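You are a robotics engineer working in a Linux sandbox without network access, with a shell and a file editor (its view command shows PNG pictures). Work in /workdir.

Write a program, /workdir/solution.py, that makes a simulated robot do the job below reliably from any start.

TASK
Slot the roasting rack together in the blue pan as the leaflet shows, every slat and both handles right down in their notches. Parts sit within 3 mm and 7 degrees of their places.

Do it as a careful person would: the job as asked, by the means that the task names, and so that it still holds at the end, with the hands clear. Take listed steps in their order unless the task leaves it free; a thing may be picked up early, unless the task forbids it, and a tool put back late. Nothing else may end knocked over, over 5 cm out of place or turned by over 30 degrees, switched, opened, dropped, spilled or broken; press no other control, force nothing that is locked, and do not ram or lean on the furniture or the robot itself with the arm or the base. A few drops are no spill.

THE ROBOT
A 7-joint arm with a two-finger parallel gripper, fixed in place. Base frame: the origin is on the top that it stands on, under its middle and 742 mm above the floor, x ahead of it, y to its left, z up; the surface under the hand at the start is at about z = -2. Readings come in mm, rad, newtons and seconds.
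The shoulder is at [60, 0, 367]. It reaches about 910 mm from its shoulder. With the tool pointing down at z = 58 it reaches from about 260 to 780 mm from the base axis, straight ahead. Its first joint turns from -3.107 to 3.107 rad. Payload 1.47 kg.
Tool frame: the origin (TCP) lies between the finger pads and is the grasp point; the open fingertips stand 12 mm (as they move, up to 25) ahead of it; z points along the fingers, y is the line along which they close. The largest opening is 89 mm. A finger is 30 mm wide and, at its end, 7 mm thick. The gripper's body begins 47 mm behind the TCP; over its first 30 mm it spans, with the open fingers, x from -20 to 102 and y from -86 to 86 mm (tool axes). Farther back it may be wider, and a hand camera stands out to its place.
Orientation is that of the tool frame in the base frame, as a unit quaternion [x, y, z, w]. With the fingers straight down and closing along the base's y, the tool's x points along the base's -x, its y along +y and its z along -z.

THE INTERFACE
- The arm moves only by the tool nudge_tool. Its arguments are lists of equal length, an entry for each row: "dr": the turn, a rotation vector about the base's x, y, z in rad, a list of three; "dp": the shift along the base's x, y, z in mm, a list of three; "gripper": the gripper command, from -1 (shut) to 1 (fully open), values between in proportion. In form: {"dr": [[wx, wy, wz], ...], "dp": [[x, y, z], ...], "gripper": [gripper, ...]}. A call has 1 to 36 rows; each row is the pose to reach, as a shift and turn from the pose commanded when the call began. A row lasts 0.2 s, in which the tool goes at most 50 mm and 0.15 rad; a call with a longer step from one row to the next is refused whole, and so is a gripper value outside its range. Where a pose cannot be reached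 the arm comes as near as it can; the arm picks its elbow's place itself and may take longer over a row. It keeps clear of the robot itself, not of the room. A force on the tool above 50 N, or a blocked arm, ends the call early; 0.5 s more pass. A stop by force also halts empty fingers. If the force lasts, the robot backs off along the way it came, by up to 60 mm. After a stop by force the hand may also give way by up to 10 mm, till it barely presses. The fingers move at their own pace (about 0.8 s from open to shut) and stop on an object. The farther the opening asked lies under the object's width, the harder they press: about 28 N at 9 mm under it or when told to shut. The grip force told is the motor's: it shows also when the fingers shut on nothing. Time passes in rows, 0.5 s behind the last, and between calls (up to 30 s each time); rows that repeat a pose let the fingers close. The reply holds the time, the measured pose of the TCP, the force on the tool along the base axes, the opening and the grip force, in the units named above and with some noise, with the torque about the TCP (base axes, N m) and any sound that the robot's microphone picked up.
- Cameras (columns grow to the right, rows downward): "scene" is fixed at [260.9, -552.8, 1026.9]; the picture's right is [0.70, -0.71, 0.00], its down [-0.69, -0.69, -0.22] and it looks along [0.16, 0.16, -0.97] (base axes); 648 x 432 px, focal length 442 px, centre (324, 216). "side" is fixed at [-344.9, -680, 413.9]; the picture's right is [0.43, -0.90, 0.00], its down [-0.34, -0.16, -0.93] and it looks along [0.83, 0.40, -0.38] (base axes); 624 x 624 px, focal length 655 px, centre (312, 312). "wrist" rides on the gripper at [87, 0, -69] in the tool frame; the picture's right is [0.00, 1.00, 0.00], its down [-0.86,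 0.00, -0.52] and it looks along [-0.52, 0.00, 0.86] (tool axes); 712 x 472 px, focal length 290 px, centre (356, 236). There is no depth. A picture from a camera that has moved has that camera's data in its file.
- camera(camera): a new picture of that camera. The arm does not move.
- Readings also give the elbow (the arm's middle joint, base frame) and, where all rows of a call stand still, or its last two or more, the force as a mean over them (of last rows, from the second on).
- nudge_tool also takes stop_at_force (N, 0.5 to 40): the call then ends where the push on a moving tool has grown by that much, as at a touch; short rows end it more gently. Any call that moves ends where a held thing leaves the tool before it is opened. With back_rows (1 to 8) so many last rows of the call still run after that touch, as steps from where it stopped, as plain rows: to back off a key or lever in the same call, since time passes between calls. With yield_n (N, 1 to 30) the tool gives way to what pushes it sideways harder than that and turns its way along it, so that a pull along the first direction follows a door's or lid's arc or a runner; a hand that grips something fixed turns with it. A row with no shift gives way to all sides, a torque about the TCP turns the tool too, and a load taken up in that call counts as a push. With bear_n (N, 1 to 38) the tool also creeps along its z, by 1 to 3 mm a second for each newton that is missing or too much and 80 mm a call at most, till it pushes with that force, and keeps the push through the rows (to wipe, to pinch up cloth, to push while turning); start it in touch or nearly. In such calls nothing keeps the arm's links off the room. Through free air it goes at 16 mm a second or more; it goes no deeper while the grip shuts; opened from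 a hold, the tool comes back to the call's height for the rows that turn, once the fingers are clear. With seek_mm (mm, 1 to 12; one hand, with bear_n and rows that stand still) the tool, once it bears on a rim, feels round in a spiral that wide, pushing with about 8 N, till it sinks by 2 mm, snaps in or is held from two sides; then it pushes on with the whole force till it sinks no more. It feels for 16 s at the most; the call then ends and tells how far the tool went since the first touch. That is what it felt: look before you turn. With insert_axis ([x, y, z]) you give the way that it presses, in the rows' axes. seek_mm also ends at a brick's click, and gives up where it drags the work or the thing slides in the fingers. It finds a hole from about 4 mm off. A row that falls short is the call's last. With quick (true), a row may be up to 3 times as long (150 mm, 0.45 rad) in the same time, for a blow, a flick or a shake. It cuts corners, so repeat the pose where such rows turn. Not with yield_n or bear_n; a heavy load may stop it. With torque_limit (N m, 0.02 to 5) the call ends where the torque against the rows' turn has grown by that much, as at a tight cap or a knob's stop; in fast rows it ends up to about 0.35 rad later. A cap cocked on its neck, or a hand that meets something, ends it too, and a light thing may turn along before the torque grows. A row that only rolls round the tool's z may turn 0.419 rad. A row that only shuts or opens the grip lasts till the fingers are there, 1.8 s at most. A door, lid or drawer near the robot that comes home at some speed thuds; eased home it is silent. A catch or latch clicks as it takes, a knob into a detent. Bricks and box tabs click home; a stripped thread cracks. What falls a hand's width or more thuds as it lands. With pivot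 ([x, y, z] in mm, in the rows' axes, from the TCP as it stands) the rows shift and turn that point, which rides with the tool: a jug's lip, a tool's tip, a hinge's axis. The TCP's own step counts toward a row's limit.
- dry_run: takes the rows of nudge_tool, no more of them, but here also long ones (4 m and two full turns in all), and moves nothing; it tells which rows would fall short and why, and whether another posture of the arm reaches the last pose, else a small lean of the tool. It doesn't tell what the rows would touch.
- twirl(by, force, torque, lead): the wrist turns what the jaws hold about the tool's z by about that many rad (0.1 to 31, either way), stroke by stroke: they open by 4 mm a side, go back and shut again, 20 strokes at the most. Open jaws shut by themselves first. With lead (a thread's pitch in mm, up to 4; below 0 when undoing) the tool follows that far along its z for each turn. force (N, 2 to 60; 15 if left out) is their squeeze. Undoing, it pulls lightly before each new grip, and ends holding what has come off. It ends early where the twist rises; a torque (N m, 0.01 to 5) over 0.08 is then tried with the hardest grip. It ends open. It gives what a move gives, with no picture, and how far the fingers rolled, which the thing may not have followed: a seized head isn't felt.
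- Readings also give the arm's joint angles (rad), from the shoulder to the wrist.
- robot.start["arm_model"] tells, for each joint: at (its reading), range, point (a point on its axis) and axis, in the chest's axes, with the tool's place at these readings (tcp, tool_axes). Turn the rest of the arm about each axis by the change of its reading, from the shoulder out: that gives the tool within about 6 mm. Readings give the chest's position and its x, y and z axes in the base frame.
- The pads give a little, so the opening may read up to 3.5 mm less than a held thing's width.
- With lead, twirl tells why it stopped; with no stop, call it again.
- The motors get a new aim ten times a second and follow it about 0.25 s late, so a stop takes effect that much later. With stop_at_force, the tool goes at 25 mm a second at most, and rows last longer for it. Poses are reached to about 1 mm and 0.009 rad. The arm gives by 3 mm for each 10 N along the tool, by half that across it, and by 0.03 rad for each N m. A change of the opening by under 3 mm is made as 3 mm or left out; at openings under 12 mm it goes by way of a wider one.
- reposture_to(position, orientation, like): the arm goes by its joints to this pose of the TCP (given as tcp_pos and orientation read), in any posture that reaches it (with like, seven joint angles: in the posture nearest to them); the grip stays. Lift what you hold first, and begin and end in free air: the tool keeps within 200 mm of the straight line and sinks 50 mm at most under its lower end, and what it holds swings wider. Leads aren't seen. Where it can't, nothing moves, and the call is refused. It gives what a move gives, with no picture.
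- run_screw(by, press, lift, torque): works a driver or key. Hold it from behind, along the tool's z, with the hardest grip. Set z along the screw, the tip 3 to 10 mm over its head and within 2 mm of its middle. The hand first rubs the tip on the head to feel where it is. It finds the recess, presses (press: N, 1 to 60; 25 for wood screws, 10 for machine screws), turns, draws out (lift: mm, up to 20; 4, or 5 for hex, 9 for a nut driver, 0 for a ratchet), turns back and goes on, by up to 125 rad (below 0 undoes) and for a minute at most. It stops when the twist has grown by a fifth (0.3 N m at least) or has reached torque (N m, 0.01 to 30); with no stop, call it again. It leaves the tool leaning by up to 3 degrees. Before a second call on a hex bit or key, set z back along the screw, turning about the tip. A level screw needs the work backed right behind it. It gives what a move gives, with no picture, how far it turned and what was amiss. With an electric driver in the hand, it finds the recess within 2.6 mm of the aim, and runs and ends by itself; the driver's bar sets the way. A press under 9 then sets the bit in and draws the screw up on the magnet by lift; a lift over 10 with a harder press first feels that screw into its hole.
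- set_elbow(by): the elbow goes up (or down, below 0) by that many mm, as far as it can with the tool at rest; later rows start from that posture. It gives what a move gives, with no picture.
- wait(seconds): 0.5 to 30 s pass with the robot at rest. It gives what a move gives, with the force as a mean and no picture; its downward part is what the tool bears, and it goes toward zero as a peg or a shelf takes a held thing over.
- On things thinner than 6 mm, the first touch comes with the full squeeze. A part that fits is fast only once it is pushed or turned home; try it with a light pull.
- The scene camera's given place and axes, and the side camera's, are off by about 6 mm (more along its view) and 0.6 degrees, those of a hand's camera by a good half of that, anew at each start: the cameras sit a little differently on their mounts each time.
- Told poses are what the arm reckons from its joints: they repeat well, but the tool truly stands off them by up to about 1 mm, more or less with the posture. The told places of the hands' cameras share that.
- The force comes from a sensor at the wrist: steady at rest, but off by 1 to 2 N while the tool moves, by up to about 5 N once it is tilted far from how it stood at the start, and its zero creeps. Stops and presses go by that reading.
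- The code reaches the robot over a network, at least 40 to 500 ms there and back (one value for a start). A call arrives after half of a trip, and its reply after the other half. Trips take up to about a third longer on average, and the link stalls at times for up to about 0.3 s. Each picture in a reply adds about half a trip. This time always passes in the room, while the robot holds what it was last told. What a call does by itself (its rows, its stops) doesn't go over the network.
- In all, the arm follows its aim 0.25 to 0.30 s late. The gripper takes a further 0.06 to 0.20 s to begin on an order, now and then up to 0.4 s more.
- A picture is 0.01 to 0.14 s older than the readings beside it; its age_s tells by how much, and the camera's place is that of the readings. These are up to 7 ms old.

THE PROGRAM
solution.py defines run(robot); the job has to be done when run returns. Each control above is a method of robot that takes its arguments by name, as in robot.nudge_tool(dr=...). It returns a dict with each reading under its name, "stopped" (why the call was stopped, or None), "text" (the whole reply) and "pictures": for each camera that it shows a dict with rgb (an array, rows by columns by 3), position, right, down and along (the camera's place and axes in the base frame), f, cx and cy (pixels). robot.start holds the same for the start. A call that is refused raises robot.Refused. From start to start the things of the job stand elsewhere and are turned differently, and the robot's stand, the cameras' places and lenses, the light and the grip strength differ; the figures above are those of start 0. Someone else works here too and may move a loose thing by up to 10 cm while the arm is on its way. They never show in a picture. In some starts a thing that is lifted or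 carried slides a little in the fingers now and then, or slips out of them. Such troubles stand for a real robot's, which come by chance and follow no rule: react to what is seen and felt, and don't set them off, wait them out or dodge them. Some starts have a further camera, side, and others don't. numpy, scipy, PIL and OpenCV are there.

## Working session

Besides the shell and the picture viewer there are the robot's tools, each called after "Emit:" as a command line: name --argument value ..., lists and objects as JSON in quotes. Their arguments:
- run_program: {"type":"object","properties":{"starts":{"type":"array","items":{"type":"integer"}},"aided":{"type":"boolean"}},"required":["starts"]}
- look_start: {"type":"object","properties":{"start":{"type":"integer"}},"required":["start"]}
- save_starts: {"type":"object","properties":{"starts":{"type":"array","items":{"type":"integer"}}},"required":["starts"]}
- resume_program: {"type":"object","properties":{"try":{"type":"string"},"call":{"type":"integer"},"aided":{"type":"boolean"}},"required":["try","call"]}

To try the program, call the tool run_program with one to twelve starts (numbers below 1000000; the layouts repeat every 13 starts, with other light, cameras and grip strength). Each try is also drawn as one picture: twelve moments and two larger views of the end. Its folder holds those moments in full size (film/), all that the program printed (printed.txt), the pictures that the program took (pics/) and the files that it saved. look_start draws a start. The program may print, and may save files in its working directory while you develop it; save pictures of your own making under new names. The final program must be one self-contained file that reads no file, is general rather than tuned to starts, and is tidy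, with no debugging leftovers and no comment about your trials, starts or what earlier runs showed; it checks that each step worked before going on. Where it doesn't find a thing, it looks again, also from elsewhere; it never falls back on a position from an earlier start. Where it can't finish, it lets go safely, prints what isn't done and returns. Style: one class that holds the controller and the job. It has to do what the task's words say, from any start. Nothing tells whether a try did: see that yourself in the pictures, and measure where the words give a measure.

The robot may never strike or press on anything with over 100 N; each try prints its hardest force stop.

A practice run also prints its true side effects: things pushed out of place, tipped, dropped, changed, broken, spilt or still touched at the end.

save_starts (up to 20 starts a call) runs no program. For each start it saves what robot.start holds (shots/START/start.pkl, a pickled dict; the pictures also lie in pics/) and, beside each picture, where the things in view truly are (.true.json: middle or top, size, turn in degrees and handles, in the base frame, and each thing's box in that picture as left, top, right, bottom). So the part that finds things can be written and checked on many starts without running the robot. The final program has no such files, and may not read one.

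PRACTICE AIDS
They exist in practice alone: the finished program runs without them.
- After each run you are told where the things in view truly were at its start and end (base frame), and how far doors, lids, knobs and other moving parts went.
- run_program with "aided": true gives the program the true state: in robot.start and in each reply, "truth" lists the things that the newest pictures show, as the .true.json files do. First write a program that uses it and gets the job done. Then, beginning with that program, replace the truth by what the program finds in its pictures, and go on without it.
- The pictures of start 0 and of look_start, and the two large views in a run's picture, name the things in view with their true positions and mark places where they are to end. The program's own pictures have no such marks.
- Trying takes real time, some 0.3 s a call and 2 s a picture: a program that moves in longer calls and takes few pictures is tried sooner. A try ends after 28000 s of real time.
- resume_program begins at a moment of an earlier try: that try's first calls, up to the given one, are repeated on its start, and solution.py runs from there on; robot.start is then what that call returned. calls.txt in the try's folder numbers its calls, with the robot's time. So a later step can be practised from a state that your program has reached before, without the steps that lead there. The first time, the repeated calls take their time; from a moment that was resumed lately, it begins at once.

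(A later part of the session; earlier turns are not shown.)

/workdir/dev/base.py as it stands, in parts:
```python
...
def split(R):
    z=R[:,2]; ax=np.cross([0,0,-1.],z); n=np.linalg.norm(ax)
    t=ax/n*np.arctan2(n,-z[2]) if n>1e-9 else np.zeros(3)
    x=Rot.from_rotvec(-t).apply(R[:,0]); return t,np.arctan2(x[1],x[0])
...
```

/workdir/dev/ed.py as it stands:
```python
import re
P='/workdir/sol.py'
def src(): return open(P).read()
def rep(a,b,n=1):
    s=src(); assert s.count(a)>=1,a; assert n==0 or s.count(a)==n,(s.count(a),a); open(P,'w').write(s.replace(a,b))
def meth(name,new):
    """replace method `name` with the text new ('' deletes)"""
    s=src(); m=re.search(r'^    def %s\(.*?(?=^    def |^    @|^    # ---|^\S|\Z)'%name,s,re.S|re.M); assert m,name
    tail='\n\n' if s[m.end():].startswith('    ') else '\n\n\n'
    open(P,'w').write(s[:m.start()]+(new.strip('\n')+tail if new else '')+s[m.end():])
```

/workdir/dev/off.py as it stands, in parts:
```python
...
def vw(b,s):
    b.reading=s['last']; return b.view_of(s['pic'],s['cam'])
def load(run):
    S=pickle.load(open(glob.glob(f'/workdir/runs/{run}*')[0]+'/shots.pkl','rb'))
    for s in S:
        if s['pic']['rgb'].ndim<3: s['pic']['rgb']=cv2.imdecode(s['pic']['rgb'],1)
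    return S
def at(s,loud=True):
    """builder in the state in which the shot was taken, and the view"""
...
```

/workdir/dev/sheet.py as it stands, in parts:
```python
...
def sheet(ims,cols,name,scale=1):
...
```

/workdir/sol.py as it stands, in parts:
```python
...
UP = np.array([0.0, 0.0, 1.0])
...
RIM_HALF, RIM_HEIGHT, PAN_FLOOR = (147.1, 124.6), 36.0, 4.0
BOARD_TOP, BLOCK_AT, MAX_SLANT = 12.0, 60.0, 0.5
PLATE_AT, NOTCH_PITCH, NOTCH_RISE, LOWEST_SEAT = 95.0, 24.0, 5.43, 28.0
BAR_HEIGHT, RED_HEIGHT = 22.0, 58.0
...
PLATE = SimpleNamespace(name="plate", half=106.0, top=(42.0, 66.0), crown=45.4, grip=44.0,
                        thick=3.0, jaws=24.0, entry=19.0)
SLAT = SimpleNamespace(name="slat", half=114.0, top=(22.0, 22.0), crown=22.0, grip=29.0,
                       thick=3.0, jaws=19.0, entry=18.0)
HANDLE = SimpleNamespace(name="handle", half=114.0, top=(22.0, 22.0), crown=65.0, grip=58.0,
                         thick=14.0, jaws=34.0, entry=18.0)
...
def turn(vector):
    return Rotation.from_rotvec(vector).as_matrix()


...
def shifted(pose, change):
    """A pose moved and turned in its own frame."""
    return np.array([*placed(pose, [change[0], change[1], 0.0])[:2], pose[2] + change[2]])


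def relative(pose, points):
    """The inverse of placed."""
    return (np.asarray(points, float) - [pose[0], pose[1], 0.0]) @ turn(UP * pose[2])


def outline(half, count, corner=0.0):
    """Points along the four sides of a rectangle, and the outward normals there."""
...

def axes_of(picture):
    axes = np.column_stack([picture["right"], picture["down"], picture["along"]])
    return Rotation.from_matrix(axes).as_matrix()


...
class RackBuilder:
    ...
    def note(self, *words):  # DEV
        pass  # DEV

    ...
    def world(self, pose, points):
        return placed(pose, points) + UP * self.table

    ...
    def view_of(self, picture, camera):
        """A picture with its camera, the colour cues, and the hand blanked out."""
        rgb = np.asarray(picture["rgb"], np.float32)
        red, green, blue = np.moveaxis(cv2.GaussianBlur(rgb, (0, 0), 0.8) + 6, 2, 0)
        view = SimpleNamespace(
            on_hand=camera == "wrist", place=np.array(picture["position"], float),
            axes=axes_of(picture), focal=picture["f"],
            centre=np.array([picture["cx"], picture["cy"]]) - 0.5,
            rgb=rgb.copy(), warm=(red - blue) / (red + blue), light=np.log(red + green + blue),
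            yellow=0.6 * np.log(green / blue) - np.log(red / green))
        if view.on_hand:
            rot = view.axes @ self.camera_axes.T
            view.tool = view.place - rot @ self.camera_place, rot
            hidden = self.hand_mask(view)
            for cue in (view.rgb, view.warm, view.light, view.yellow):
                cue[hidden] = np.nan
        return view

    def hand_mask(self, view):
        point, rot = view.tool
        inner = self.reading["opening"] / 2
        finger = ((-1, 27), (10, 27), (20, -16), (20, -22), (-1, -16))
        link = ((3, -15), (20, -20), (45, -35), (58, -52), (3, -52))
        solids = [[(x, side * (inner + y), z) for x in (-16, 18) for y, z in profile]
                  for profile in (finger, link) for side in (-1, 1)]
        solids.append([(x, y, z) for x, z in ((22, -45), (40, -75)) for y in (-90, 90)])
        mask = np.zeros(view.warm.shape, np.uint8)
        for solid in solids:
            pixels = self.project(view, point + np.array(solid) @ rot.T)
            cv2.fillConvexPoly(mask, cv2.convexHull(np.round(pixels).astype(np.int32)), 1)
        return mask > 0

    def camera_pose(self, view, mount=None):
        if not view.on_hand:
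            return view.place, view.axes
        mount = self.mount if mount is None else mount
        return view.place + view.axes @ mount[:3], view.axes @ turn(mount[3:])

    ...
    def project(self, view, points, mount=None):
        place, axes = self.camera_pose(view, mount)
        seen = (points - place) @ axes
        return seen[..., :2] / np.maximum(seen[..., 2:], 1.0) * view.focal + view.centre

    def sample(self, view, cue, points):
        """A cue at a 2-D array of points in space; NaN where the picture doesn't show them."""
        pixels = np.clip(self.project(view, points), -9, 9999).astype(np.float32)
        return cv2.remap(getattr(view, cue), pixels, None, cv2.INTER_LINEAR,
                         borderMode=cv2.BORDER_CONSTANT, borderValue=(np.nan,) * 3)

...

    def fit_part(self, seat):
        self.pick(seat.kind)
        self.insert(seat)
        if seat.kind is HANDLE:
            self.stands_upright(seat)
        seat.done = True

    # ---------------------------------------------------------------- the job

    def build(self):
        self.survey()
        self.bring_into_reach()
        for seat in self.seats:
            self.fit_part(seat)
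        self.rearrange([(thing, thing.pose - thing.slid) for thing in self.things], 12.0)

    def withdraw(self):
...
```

View /workdir/v/a.png

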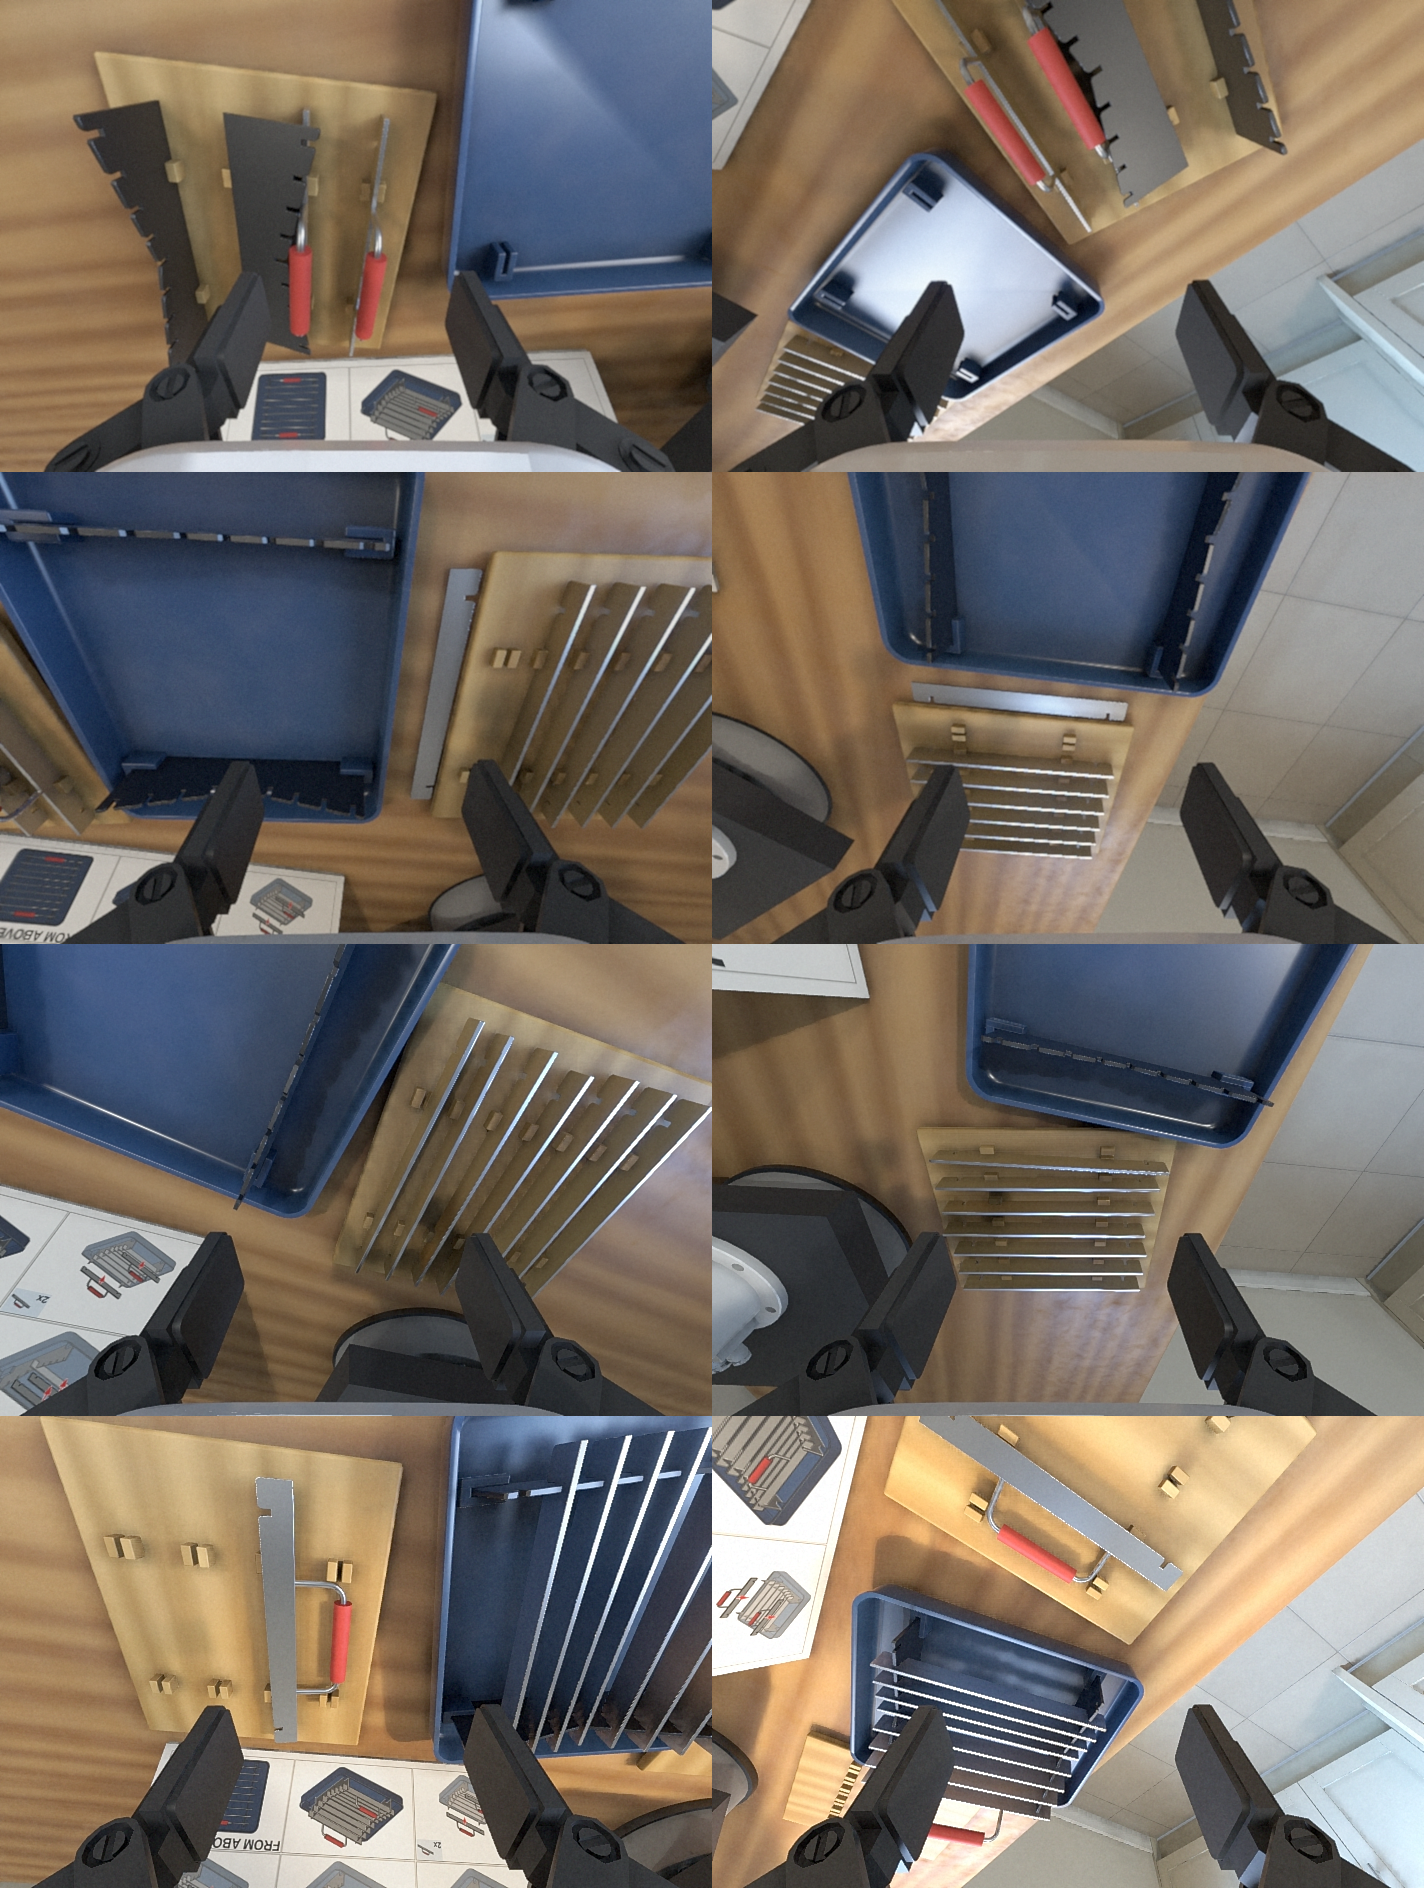

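```bash
cd /workdir
cat > dev/t.py <<'E'
from off import *
for run,k in [('010_start9','plate'),('010_start10','slat'),('010_start13','slat'),('010_start18','handle')]:
    S=load(run)
    s=[s for i,s in enumerate(S) if s['tag']=='fit_part'][1]
    for t in s['truth']:
        if t['name'].endswith(k) and t['tilt']>0: print(t)
print([t for t in s['truth'] if 'board' in t['name']])
E
python3 dev/t.py; python3 -c "import cv2;print(cv2.__version__)"; nproc; grep -E "slide|slid |plan" runs/010_start13/log.txt | head -20 | cut -c1-150;  grep -h "trace" runs/010_*/log.txt | awk '{printf "%s ",$4}'
```

```text
{'name': 'notched plate', 'centre': [189.0, 608.0, 33.0], 'size': [212.0, 3.0, 66.0], 'yaw': 171.0, 'tilt': 75, 'foot_top_z': [23.0, 43.0]}
{'name': 'steel slat', 'centre': [376.0, -130.0, 1.0], 'size': [228.0, 3.0, 22.0], 'yaw': 137.0, 'tilt': 90, 'foot_top_z': [0.0, 3.0]}
{'name': 'steel slat', 'centre': [150.0, -291.0, 21.0], 'size': [228.0, 3.0, 22.0], 'yaw': 91.0, 'tilt': 3, 'foot_top_z': [4.0, 37.0]}
{'name': 'red lifting handle', 'centre': [582.0, -259.0, 13.0], 'size': [228.0, 14.0, 65.0], 'yaw': 95.0, 'tilt': 98, 'foot_top_z': [1.0, 24.0]}
[{'name': 'plate board', 'centre': [637.0, -256.0, 2.0], 'size': [220.0, 260.0, 24.0], 'yaw': 4.0, 'tilt': 0, 'foot_top_z': [-10.0, 14.0]}]
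4.12.0
2
  20   39.2 plan cost 151.46
  20   39.2 plan [[-110.00 -20.00] [-76.14 21.28] [-117.74 46.23]]
  22   45.4 slide slat board [134.68 -306.29 33.50] [59.54 -286.01 33.50] [[0.00 -0.00 0.00] 0.19] 3.00
  28   57.4 slid 2.80 [6.00 -0.10 4.50] [-0.42 -0.16 0.01] [-1.74 -1.09 -0.80]
  35   67.1 slide pan [314.19 -326.95 36.50] [204.29 -346.78 36.50] [[0.00 -0.00 0.00] 0.83] 4.00
  41   82.5 slid 3.10 [6.20 2.20 -0.20] [0.04 -0.07 0.31] [-0.49 0.28 0.00]
  48   94.1 slide plate board [670.74 -340.11 72.50] [554.04 -294.13 72.50] [[0.00 -0.00 0.00] 1.11] 14.00
  54  107.7 slid 13.60 [5.40 -2.00 1.90] [-0.10 -0.07 0.01] [0.76 0.33 0.00]
  59  113.2 plan cost 22.96
  59  113.2 plan [[-10.00 0.00] [-5.03 0.59] [-14.85 3.28]]
  61  117.0 slide plate board [657.90 -302.37 48.50] [643.05 -299.09 48.50] [[0.00 -0.00 0.00] 1.15] 3.00
  67  128.0 slid 2.80 [8.10 -2.20 -0.30] [-0.02 -0.23 0.00] [0.85 0.59 0.10]
  74  137.1 slide pan [203.95 -344.17 36.50] [197.22 -344.00 36.50] [[0.00 -0.00 0.00] 0.55] 4.00
  80  148.1 slid 2.80 [5.10 -0.70 -0.10] [-0.20 -0.05 0.01] [-0.42 -0.70 -0.10]
 356  626.7 slide plate board [546.70 -233.65 30.50] [673.29 -281.16 30.50] [[0.00 -0.00 0.00] -0.41] 14.00
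 362  644.1 slid 13.90 [-0.60 0.30 0.00] [-0.03 0.04 -0.10] [4.31 -1.14 -0.50]
 369  656.1 slide pan [480.13 -386.65 36.50] [597.19 -375.64 36.50] [[0.00 -0.00 0.00] 0.98] 4.00
 375  671.8 slid 3.10 [-11.90 -0.90 5.40] [0.10 0.19 0.36] [-3.49 -4.36 -0.30]
 382  683.0 slide slat board [153.38 -349.36 30.50] [229.52 -361.64 30.50] [[0.00 -0.00 0.00] 1.78] 14.00
 388  695.0 slide slat board [154.93 -348.40 30.50] [229.52 -361.64 30.50] [[0.00 -0.00 0.00] 1.78] 14.00
0.75 2.25 0.25 0.75 0.25 -0.25 0.25 -0.25 -1.75 -2.25 0.75 0.25 1.25 0.75 0.25 0.75 0.25 0.25 0.25 0.75 0.25 -0.25 -2.25 3.25 0.75 0.25 0.25 -0.25 0.75 0.25 0.75 -1.75 0.25 0.75 1.75 0.25 0.75 0.25 -5.75 0.25 0.25 1.25 -1.75 -1.25 0.25 1.25 -0.25 -0.25 -0.25 -17.25 -0.25 0.75 0.75 0.25 -0.25 1.25 2.25 0.75 -0.25 -0.25 -9.75 0.25 0.25 0.25 -1.25 0.25 1.75 3.25 0.75 0.25 -0.25 -17.25 -0.75 0.25 0.25 -0.75 0.75 1.25 2.25 0.75 -0.25 0.25 -0.25 -0.75 0.25 0.25 0.25 0.25 0.25 -0.25 0.25 0.25 -0.75 17.25 0.25 1.25 1.25 -0.25 0.75 1.25 2.25 0.25 0.25 -0.75 -0.25 -0.25 0.75 -0.25 -1.25 0.75 9.25 1.75 0.75 -0.75 -0.25 15.75 -0.25 1.25 -0.75 -0.25 -0.25 -0.25 
```

```bash
cd /workdir && cat > dev/t.py <<'E'
from off import *
for d in sorted(glob.glob('runs/010*')):
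    L=open(d+'/log.txt').read().split('\n')
    tr=[round(float(l.split()[3])) for l in L if ' trace ' in l]
    import re
    out=[]
    pose={}
    for i,l in enumerate(L):
        if 'PART 0' in l: break
        m=re.search(r'find (\w+) board \[(.*?)\]',l)
        if m: pose[m[1]]=np.array(m[2].split(),float)
        m=re.search(r'slide (\w+) board \[(.*?)\] \[(.*?)\]',l)
        if m:
            w=(np.array(m[3].split(),float)-np.array(m[2].split(),float))@turn(UP*pose[m[1]][2])
            nx=[re.search(r'find (\w+) board \[(.*?)\]',x) for x in L[i:i+8]]; nx=[x for x in nx if x][0]
            got=relative(pose[m[1]],np.array(nx[2].split(),float))
            out.append('%s(%s) want %d,%d got %d,%d Fz %s'%(m[1][0],l.split()[-1][:-3],*w[:2],*got[:2],L[i+2].split()[6]))
    print(d[-7:],tr,'\n     ',' | '.join(out))
E
python3 dev/t.py
```

```text
start10 [1, 2, 0, 1, 0, 0, 0, 0, -2, -2, 1] 
      s(3) want 1,99 got 0,97 Fz 6.90] | p(14) want -66,-129 got -62,-125 Fz -0.10]
start11 [0, 1, 1, 0, 1, 0, 0, 0, 1, 0, 0] 
      s(3) want 0,95 got 0,93 Fz 5.30] | p(14) want -27,-85 got -26,-82 Fz 0.40]
start12 [-2, 3, 1, 0, 0, 0, 1, 0, 1, -2, 0] 
      s(3) want 0,84 got 0,83 Fz 3.40] | p(14) want -57,-130 got -49,-125 Fz 2.30] | s(3) want 0,9 got 0,7 Fz 7.50] | p(3) want -4,-9 got -1,-7 Fz 0.00]
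start13 [1, 2, 0, 1, 0, -6, 0, 0, 1, -2, -1] 
      s(3) want 23,74 got 17,75 Fz 4.50] | p(14) want -40,-118 got -37,-114 Fz 1.90] | p(3) want -2,-15 got -3,-14 Fz -0.30]
start14 [0, 1, 0, 0, 0, -17, 0, 1, 1, 0, 0] 
      p(3) want 1,50 got 0,51 Fz 4.70] | s(3) want 39,-81 got 22,-78 Fz -0.10]
start15 [1, 2, 1, 0, 0, -10, 0, 0, 0, -1, 0] 
      s(3) want 46,139 got 35,138 Fz 3.00] | p(14) want -92,-185 got -87,-179 Fz 2.20]
start17 [2, 3, 1, 0, 0, -17, -1, 0, 0, -1, 1] 
      s(3) want 51,104 got 34,103 Fz 1.40] | p(14) want -47,-134 got -45,-130 Fz 1.20]
start18 [1, 2, 1, 0, 0, 0, -1, 0, 0, 0, 0] 
      s(3) want 0,85 got -2,83 Fz 7.40] | p(14) want -39,-135 got -31,-130 Fz 1.00]
start21 [0, 0, 0, 0, -1, 17, 0, 1, 1, 0, 1] 
      p(3) want 0,95 got 1,95 Fz 9.10] | s(3) want -55,-109 got -37,-105 Fz 0.90]
_start6 [1, 2, 0, 0, -1, 0, 0, 1, 0, -1, 1] 
      s(3) want 0,96 got -1,96 Fz 5.70] | p(14) want -78,-154 got -75,-151 Fz 0.60]
_start7 [9, 2, 1, -1, 0, 16, 0, 1, -1, 0, 0] 
      p(3) want 38,80 got 31,80 Fz 2.80] | s(3) want 54,110 got 37,107 Fz 1.90]
_start9 [0] 
      s(3) want 0,-184 got 0,-184 Fz 6.80] | p(14) want 3,-225 got 2,-221 Fz 0.20] | p(3) want -7,-14 got -4,-14 Fz 1.30]
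```

```bash
cd /workdir && cat > dev/t.py <<'E'
from off import *
ims=[]
for run in ['010_start9','010_start10','010_start13','010_start18']:
    S=load(run)
    ii=[i for i,s in enumerate(S) if s['tag']=='fit_part']
    for i in (ii[1],ii[3],ii[4]):
        b,v=at(S[i],False)
        ims.append(cv2.applyColorMap(np.clip(np.nan_to_num(v.warm,nan=-1)*220+128,0,255).astype(np.uint8),cv2.COLORMAP_TURBO)[...,::-1])
sheet(ims,3,'v/a.png',0.7)
E
rm -f v/*; python3 dev/t.py
```

```text
(no output)
```

View /workdir/v/a.png

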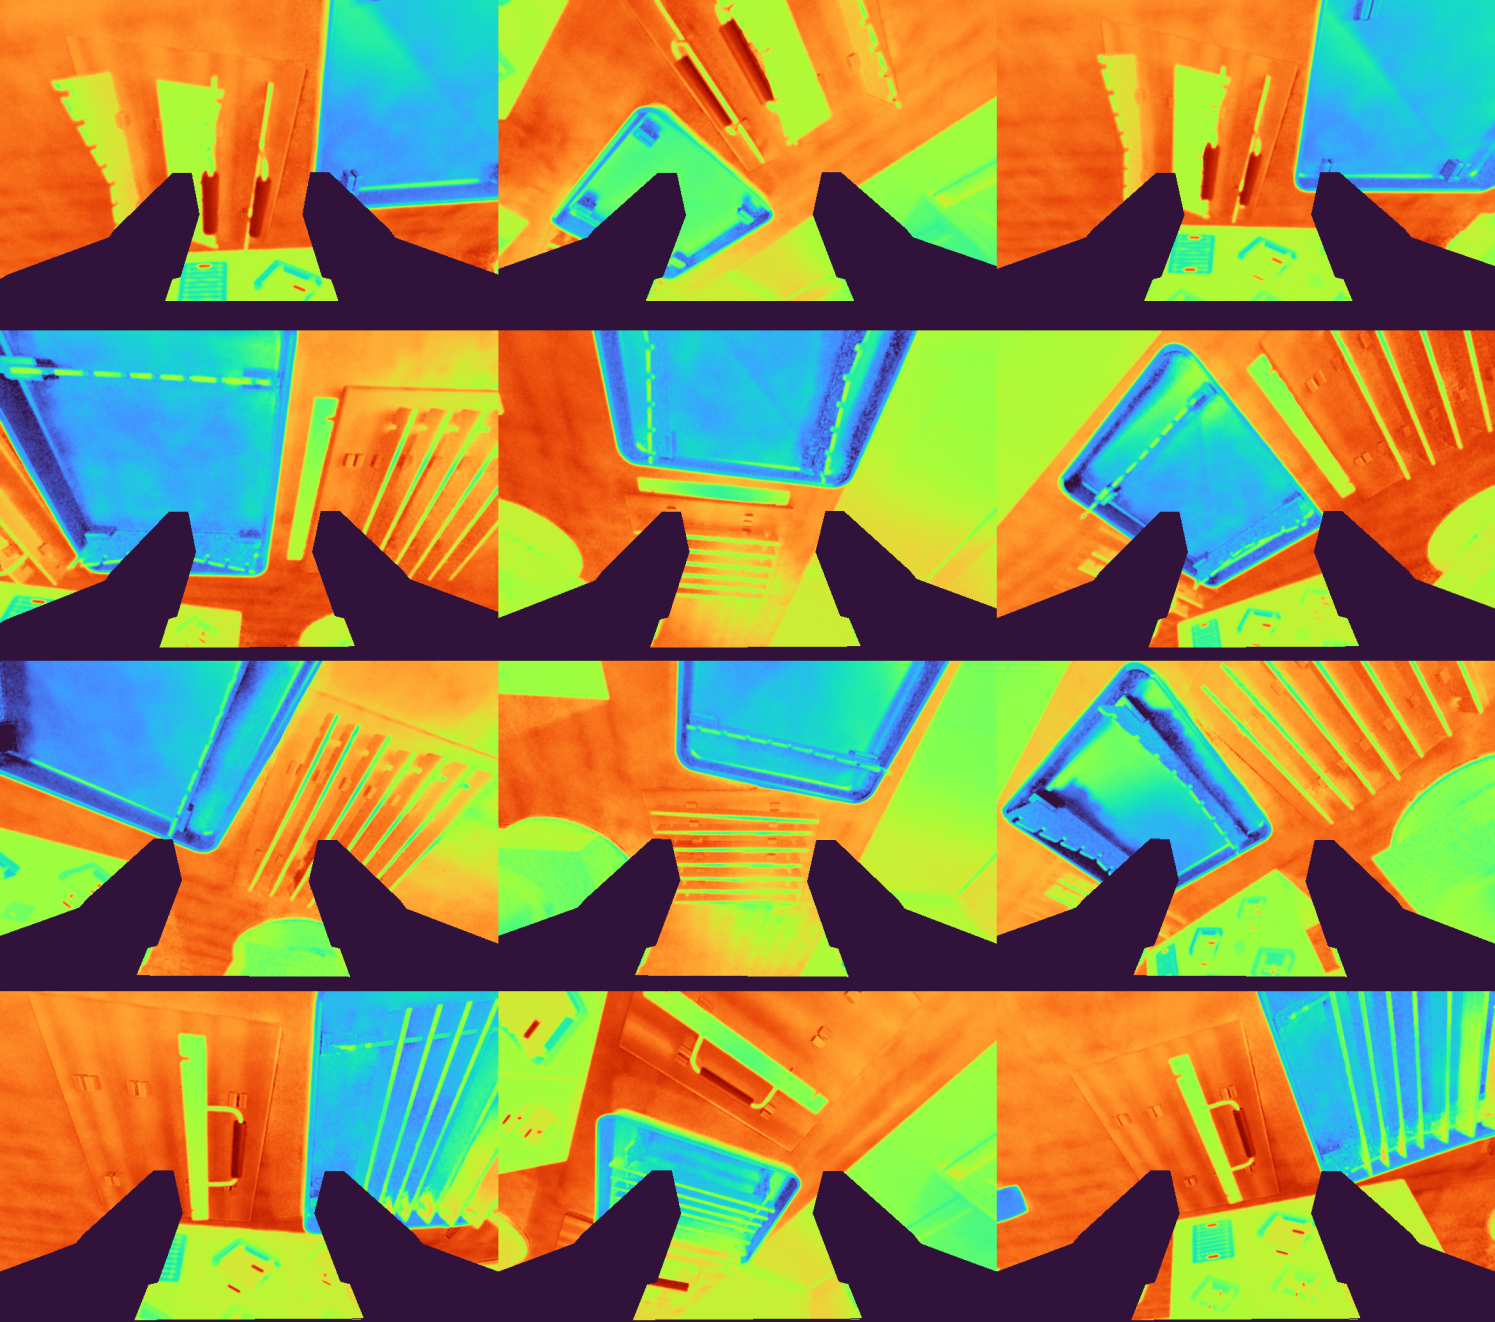

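```bash
cd /workdir && cat > dev/p.py <<'E'
from ed import *
rep('''def axes_of(''','''def profile(kind, xs):
    """The heights of a part's lower and upper edge at places along it."""
    xs = np.abs(xs)
    upper = np.interp(xs, (0, kind.half), kind.top)
    if kind is not PLATE:
        return np.where(np.abs(xs - PLATE_AT) < 2.3, 8.0, 0.0), upper
    notch = np.round(xs / NOTCH_PITCH)
    notched = np.abs(xs - notch * NOTCH_PITCH) < 2.3
    return np.zeros_like(xs), np.where(notched, 32 + notch * NOTCH_RISE, upper)


def skin(kind, step):
    """A part's surface in patches: their places, their normals as long as their areas, and
    whether they are dull rather than mirroring."""
    xs = np.arange(step / 2 - kind.half, kind.half, step)
    lower, upper = profile(kind, xs)
    rows = int(kind.top[0] / min(step, 7.0))
    patches = []
    for side in (-1, 1):
        patches += [(xs, side * 1.5, lower + share * (upper - lower),
                     0, side * step * (upper - lower) / rows, kind is PLATE)
                    for share in (np.arange(rows) + 0.5) / rows]
        patches += [(xs, side * 0.75, lower, -1.5 * step, 0, True),
                    (xs, side * 0.75, upper, 1.5 * step, 0, True)]
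        if kind is HANDLE:
            red, post = xs[np.abs(xs) < 38], np.arange(BAR_HEIGHT + step / 2, RED_HEIGHT, step)
            for aside in (-5.25, -1.75, 1.75, 5.25):
                patches += [(red, aside, RED_HEIGHT, side * 3.5 * step, 0, True),
                            (red, 0, RED_HEIGHT + aside, 0, side * 3.5 * step, True)]
            patches += [(x, 0, post, 0, side * 5 * step, True) for x in (-50, 50)]
    x, y, z, up, out, dull = np.hstack([np.broadcast_arrays(*patch) for patch in patches])
    return np.column_stack([x, y, z]), np.column_stack([0 * x, out, up]), dull


def axes_of(''')
rep('''    # ---------------------------------------------------------------- the job
''','''    # ---------------------------------------------------------------- finding a fallen part

    def standing_parts(self):
        """The kind, pose and foot height of each part that stands on a board or in the pan."""
        parts = [(slot.kind, shifted(thing.pose, [0, slot.y, 0]), BOARD_TOP)
                 for thing in self.things for slot in thing.slots if slot.kind]
        return parts + [(seat.kind, shifted(self.pan.pose, [*seat.at[:2], seat.yaw]), seat.at[2])
                        for seat in self.seats if seat.done]

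    def cover(self, view, solids, grow=0):
        """The pixels that convex solids cover in a view."""
        mask = np.zeros(view.warm.shape, np.uint8)
        for solid in solids:
            pixels = np.clip(self.project(view, solid), -9999, 9999)
            cv2.fillConvexPoly(mask, cv2.convexHull(np.round(pixels).astype(np.int32)), 1)
        kernel = np.ones((2 * abs(grow) + 1,) * 2, np.uint8)
        return (cv2.dilate if grow > 0 else cv2.erode)(mask, kernel) > 0

    def mark_strange(self, view, kind):
        """Adds the cue "strange": 1 on steel or red that no standing part explains, -1 on bare
        wood and bare pan, and 0 where there is no telling."""
        corners = outline(RIM_HALF, 2, corner=12)[0]
        pan = [self.world(self.pan.pose, np.vstack([0.98 * corners, corners + UP * RIM_HEIGHT]))]
        inside, outside = self.cover(view, pan, -4), ~self.cover(view, pan, 3)
        wood = np.nanpercentile(view.warm[outside], 70)
        blue = np.nanpercentile(np.append(view.warm[inside], -0.4), 40)
        strange = (outside * (wood - 0.17 - view.warm) + inside * (view.warm - blue - 0.19)) / 0.1
        strange = np.nan_to_num(np.clip(np.maximum(strange, -3 - view.yellow / 0.15), -1, 1))
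        known = []
        for other, pose, foot in self.standing_parts():
            depth = other.top[1] if other is PLATE else 2
            for side in (-1, 1):
                spots = [(0, other.top[0]), (side * (other.half + 12), other.top[1])]
                known.append(self.world(pose, [(x, y, foot + max(0, z - drop)) for x, z in spots
                                               for y in (-3, 3) for drop in (0, depth)]))
            if other is HANDLE:
                known.append(self.world(pose, [(x, y * width, foot + z) for x in (-54, 54)
                                               for width, z in ((3, 22), (11, 52), (11, 66))
                                               for y in (-1, 1)]))
        strange[self.cover(view, known, 1) & (strange > 0)] = 0
        size = int(1.6 * view.focal * kind.top[1] / (view.place[2] - self.table - 40))
        disc = cv2.getStructuringElement(cv2.MORPH_ELLIPSE, (size, size))
        broad = cv2.morphologyEx((strange > 0).astype(np.uint8), cv2.MORPH_OPEN, disc)
        strange[cv2.dilate(broad, np.ones((9, 9), np.uint8)) > 0] = 0
        view.strange = strange.astype(np.float32)

    def evidence(self, views, patches, origins, rots):
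        """For each of many poses, the area of a part that the views show where it should be.
        Steel that mirrors the table looks like wood, and counts neither way."""
        points, normals, dull = patches
        areas = np.linalg.norm(normals, axis=1)
        spots = origins[:, None] + points @ rots.transpose(0, 2, 1)
        total = 0
        for view in views:
            rays = self.camera_pose(view)[0] - origins
            shown = np.maximum(0, np.einsum("ni,nij->nj", rays / rays[:, 2:], rots) @ normals.T)
            skyward = 2 * shown * (rots[:, 2] @ normals.T) / areas ** 2
            weight = shown * np.clip((skyward - 0.7) / 0.6, dull, 1)
            total += (weight * np.nan_to_num(self.sample(view, "lure", spots))).sum(1)
        return total / len(views)

    def improve(self, views, kind, origins, rots, scales, dice):
        """Lets each pose climb toward more evidence, by random steps of falling size."""
        count, tries = len(origins), 24
        for scale in scales:
            for view in views:
                blurred = cv2.GaussianBlur(view.strange, (0, 0), 0.6 * scale)
                view.lure = blurred + min(0.85, 0.25 * scale ** 2) * cv2.GaussianBlur(
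                    np.maximum(-view.strange, 0), (0, 0), 0.6 * scale)
            patches = skin(kind, 2.0 if scale < 0.7 else 4.0 if scale < 1.5 else 12.0)
            for _ in range(4):
                steps = dice.normal(size=(tries, count, 6)) * (dice.random((tries, count, 6)) < 0.5)
                steps[0] = 0
                steps = steps.reshape(-1, 6) * scale * [2.5, 1, 1, 2 / kind.top[1], 0.012, 0.012]
                old = np.tile(rots, (tries, 1, 1))
                new = old @ turn(steps[:, 3:])
                pivots = np.outer(dice.choice([0, 0.5, 1], len(old)), UP * kind.crown)
                moved = (np.tile(origins, (tries, 1)) + np.einsum("nij,nj->ni", old - new, pivots)
                         + np.einsum("nij,nj->ni", old, steps[:, :3]))
                scores = self.evidence(views, patches, moved, new)
                best = scores.reshape(tries, count).argmax(0) * count + np.arange(count)
                origins, rots, scores = moved[best], new[best], scores[best]
        order = np.argsort(-scores)
        return origins[order], rots[order], scores[order]

    def locate(self, kind, views, spot, yaw):
        """The pose in space of a part that lies about near that spot, or None."""
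        dice = np.random.default_rng(0)
        for view in views:
            self.mark_strange(view, kind)
            view.lure = cv2.GaussianBlur(np.maximum(view.strange, -0.1), (0, 0), 5.0)
        origins, rots = [], []
        for roll in np.arange(12) * np.pi / 6:
            wide = dice.choice([0.4, 1.0, 2.0], (4000, 1))
            places = [*spot[:2], self.table + 28] + dice.normal(size=(4000, 3)) * wide * [45, 45, 14]
            angles = [yaw, 0, roll] + dice.normal(size=(4000, 3)) * wide ** [2, 1, 0] * [0.2, 0.06, 0]
            turns = Rotation.from_euler("ZYX", angles).as_matrix()
            places -= turns[:, :, 2] * kind.crown / 2
            best = np.argsort(-self.evidence(views, skin(kind, 19.0), places, turns))[:3]
            origins.append(places[best])
            rots.append(turns[best])
        origins, rots, _ = self.improve(views, kind, np.vstack(origins), np.vstack(rots),
                                        np.geomspace(7, 1.5, 7), dice)
        origins = np.vstack([origins[:5], origins[:5] + rots[:5, :, 2] * kind.top[0]])
        rots = np.vstack([rots[:5], rots[:5] * [1, -1, -1]])
        origins, rots, scores = self.improve(views, kind, origins, rots,
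                                             np.geomspace(1.4, 0.15, 9), dice)
        self.note('located', scores[:6], [np.degrees(np.arccos(r[2, 2])) for r in rots[:6]])  # DEV
        if scores[0] < 150:
            return None
        return SimpleNamespace(kind=kind, origin=origins[0], rot=rots[0])

    # ---------------------------------------------------------------- the job
''')
meth('hand_mask','''
    def hand_mask(self, view):
        point, rot = view.tool
        inner = self.reading["opening"] / 2
        finger = ((-1, 27), (10, 27), (20, -16), (20, -22), (-1, -16))
        link = ((3, -15), (20, -20), (45, -35), (58, -52), (3, -52))
        solids = [[(x, side * (inner + y), z) for x in (-16, 18) for y, z in section]
                  for section in (finger, link) for side in (-1, 1)]
        solids.append([(x, y, z) for x, z in ((22, -45), (40, -75)) for y in (-90, 90)])
        return self.cover(view, [point + np.array(solid) @ rot.T for solid in solids])
''')
E
python3 dev/p.py; cat > dev/loc.py <<'E'
"""helpers to draw a located part"""
from off import *
def draw(b,v,s,part,crop=True):
    im=(255*(s['pic']['rgb']/255.)**0.8).astype(np.uint8)
    im=cv2.resize(im,None,fx=2,fy=2,interpolation=cv2.INTER_CUBIC)
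    if part:
        xs=np.arange(-part.kind.half,part.kind.half+.1,0.5); lo,up=profile(part.kind,xs)
        for y in (-1.5,1.5):
            P=np.vstack([np.c_[xs,0*xs+y,lo],np.c_[xs,0*xs+y,up][::-1]])@part.rot.T+part.origin
            px=(b.project(v,P)+.5)*2-.5
            cv2.polylines(im,[(px*16).astype(np.int32)],True,(0,255,0),1,cv2.LINE_AA,4)
    return im
def compare(part,truth):
    if part is None: return 'NONE'
    c=part.origin+part.rot[:,2]*{'plate':33,'slat':11,'handle':32.5}[part.kind.name]
    t=min([t for t in truth if t['name'].endswith(part.kind.name)],key=lambda t:np.linalg.norm(t['centre']-c))
    yaw=np.arctan2(part.rot[1,0],part.rot[0,0])
    return 'err %s yaw %.1f tilt %.0f true %d'%(((c-t['centre'])@turn(UP*yaw)).round(1),(np.degrees(yaw)-t['yaw']+90)%180-90,np.degrees(np.arccos(part.rot[2,2])),t['tilt'])
E
cat > dev/t.py <<'E'
from loc import *
ims=[]
for run,k in [('010_start9',PLATE),('010_start10',SLAT),('010_start13',SLAT),('010_start18',HANDLE),('010_start14',SLAT),('010_start15',SLAT),('010_start17',SLAT)]:
    S=load(run)
    S=[s for i,s in enumerate(S) if s['tag']=='fit_part'][1:]
    b,_=at(S[0]); V=[vw(b,s) for s in S]
    t=time.time(); p,r=V[0].tool
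    part=b.locate(k,V,p,np.arctan2(r[1,0],r[0,0]))
    print(run,compare(part,S[1]['truth']),round(time.time()-t,1))
    if len(ims)<8:
        ims.append(draw(b,V[0],S[0],part)); ims.append(cv2.resize((V[0].strange*120+128).astype(np.uint8),None,fx=2,fy=2)[...,None].repeat(3,2))
sheet(ims,2,'v/a.png',0.5)
E
rm -f v/*; python3 dev/t.py
```

```text
    located [16940.286 16601.617 16391.21  16388.572 16382.341 14519.467] [np.float64(149.45710880199462), np.float64(150.87017655601213), np.float64(150.5031077542954), np.float64(150.30595931931018), np.float64(150.70131249415627), np.float64(36.17647675153221)]
010_start9 err [  64.6 -395.7  -94.5] yaw -83.2 tilt 149 true 75 8.1
    located [5053.647 5053.396 5053.345 5052.765 5052.401 4928.088] [np.float64(108.4698978157079), np.float64(108.50050156386447), np.float64(108.90706822882724), np.float64(107.62501059548043), np.float64(108.23738938284812), np.float64(84.76141439392109)]
010_start10 err [ 1.8 -1.5 -1.5] yaw -0.3 tilt 108 true 90 4.7
    located [1233.1   1231.623 1216.857 1206.018 1127.759 1118.739] [np.float64(112.62829650002848), np.float64(85.3013191415301), np.float64(111.50895211871892), np.float64(86.78861015893577), np.float64(111.51066687626721), np.float64(86.54462082517574)]
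010_start13 err [-414.9   -2.6 -110.8] yaw -39.9 tilt 113 true 3 4.7
    located [6103.981 6103.875 6103.643 6103.502 6102.93  3115.684] [np.float64(96.46231066782453), np.float64(96.37424390920447), np.float64(96.33759897884816), np.float64(96.22127632718421), np.float64(95.1408030644619), np.float64(80.25685810514373)]
010_start18 err [-1.7 -0.8 -2.3] yaw 0.7 tilt 96 true 98 6.9
    located [1385.353 1328.46   696.612  631.026  578.659  575.328] [np.float64(133.87935101192272), np.float64(67.60637999285031), np.float64(146.54985276315202), np.float64(34.32571941816344), np.float64(2.5179996859697416), np.float64(177.52941426483153)]
010_start14 err [ -82.2 -163.1  -28.4] yaw -5.2 tilt 134 true 0 4.8
    located [1514.266 1348.147 1231.269 1131.56   514.519  514.463] [np.float64(141.28675259341185), np.float64(53.282543099748494), np.float64(141.08088866039975), np.float64(43.94130630481175), np.float64(6.018907610917473), np.float64(6.44598595569712)]
010_start15 err [-270.4   -3.6   56.1] yaw -70.3 tilt 141 true 0 4.7
    located [1769.639 1709.514 1643.485 1627.301 1527.262 1512.703] [np.float64(151.21166863964262), np.float64(150.9408540613311), np.float64(42.010507276980974), np.float64(150.65528608801944), np.float64(33.7770197022617), np.float64(148.85713154175707)]
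010_start17 err [-262.1   71.7    2.3] yaw -68.8 tilt 151 true 0 4.7
```

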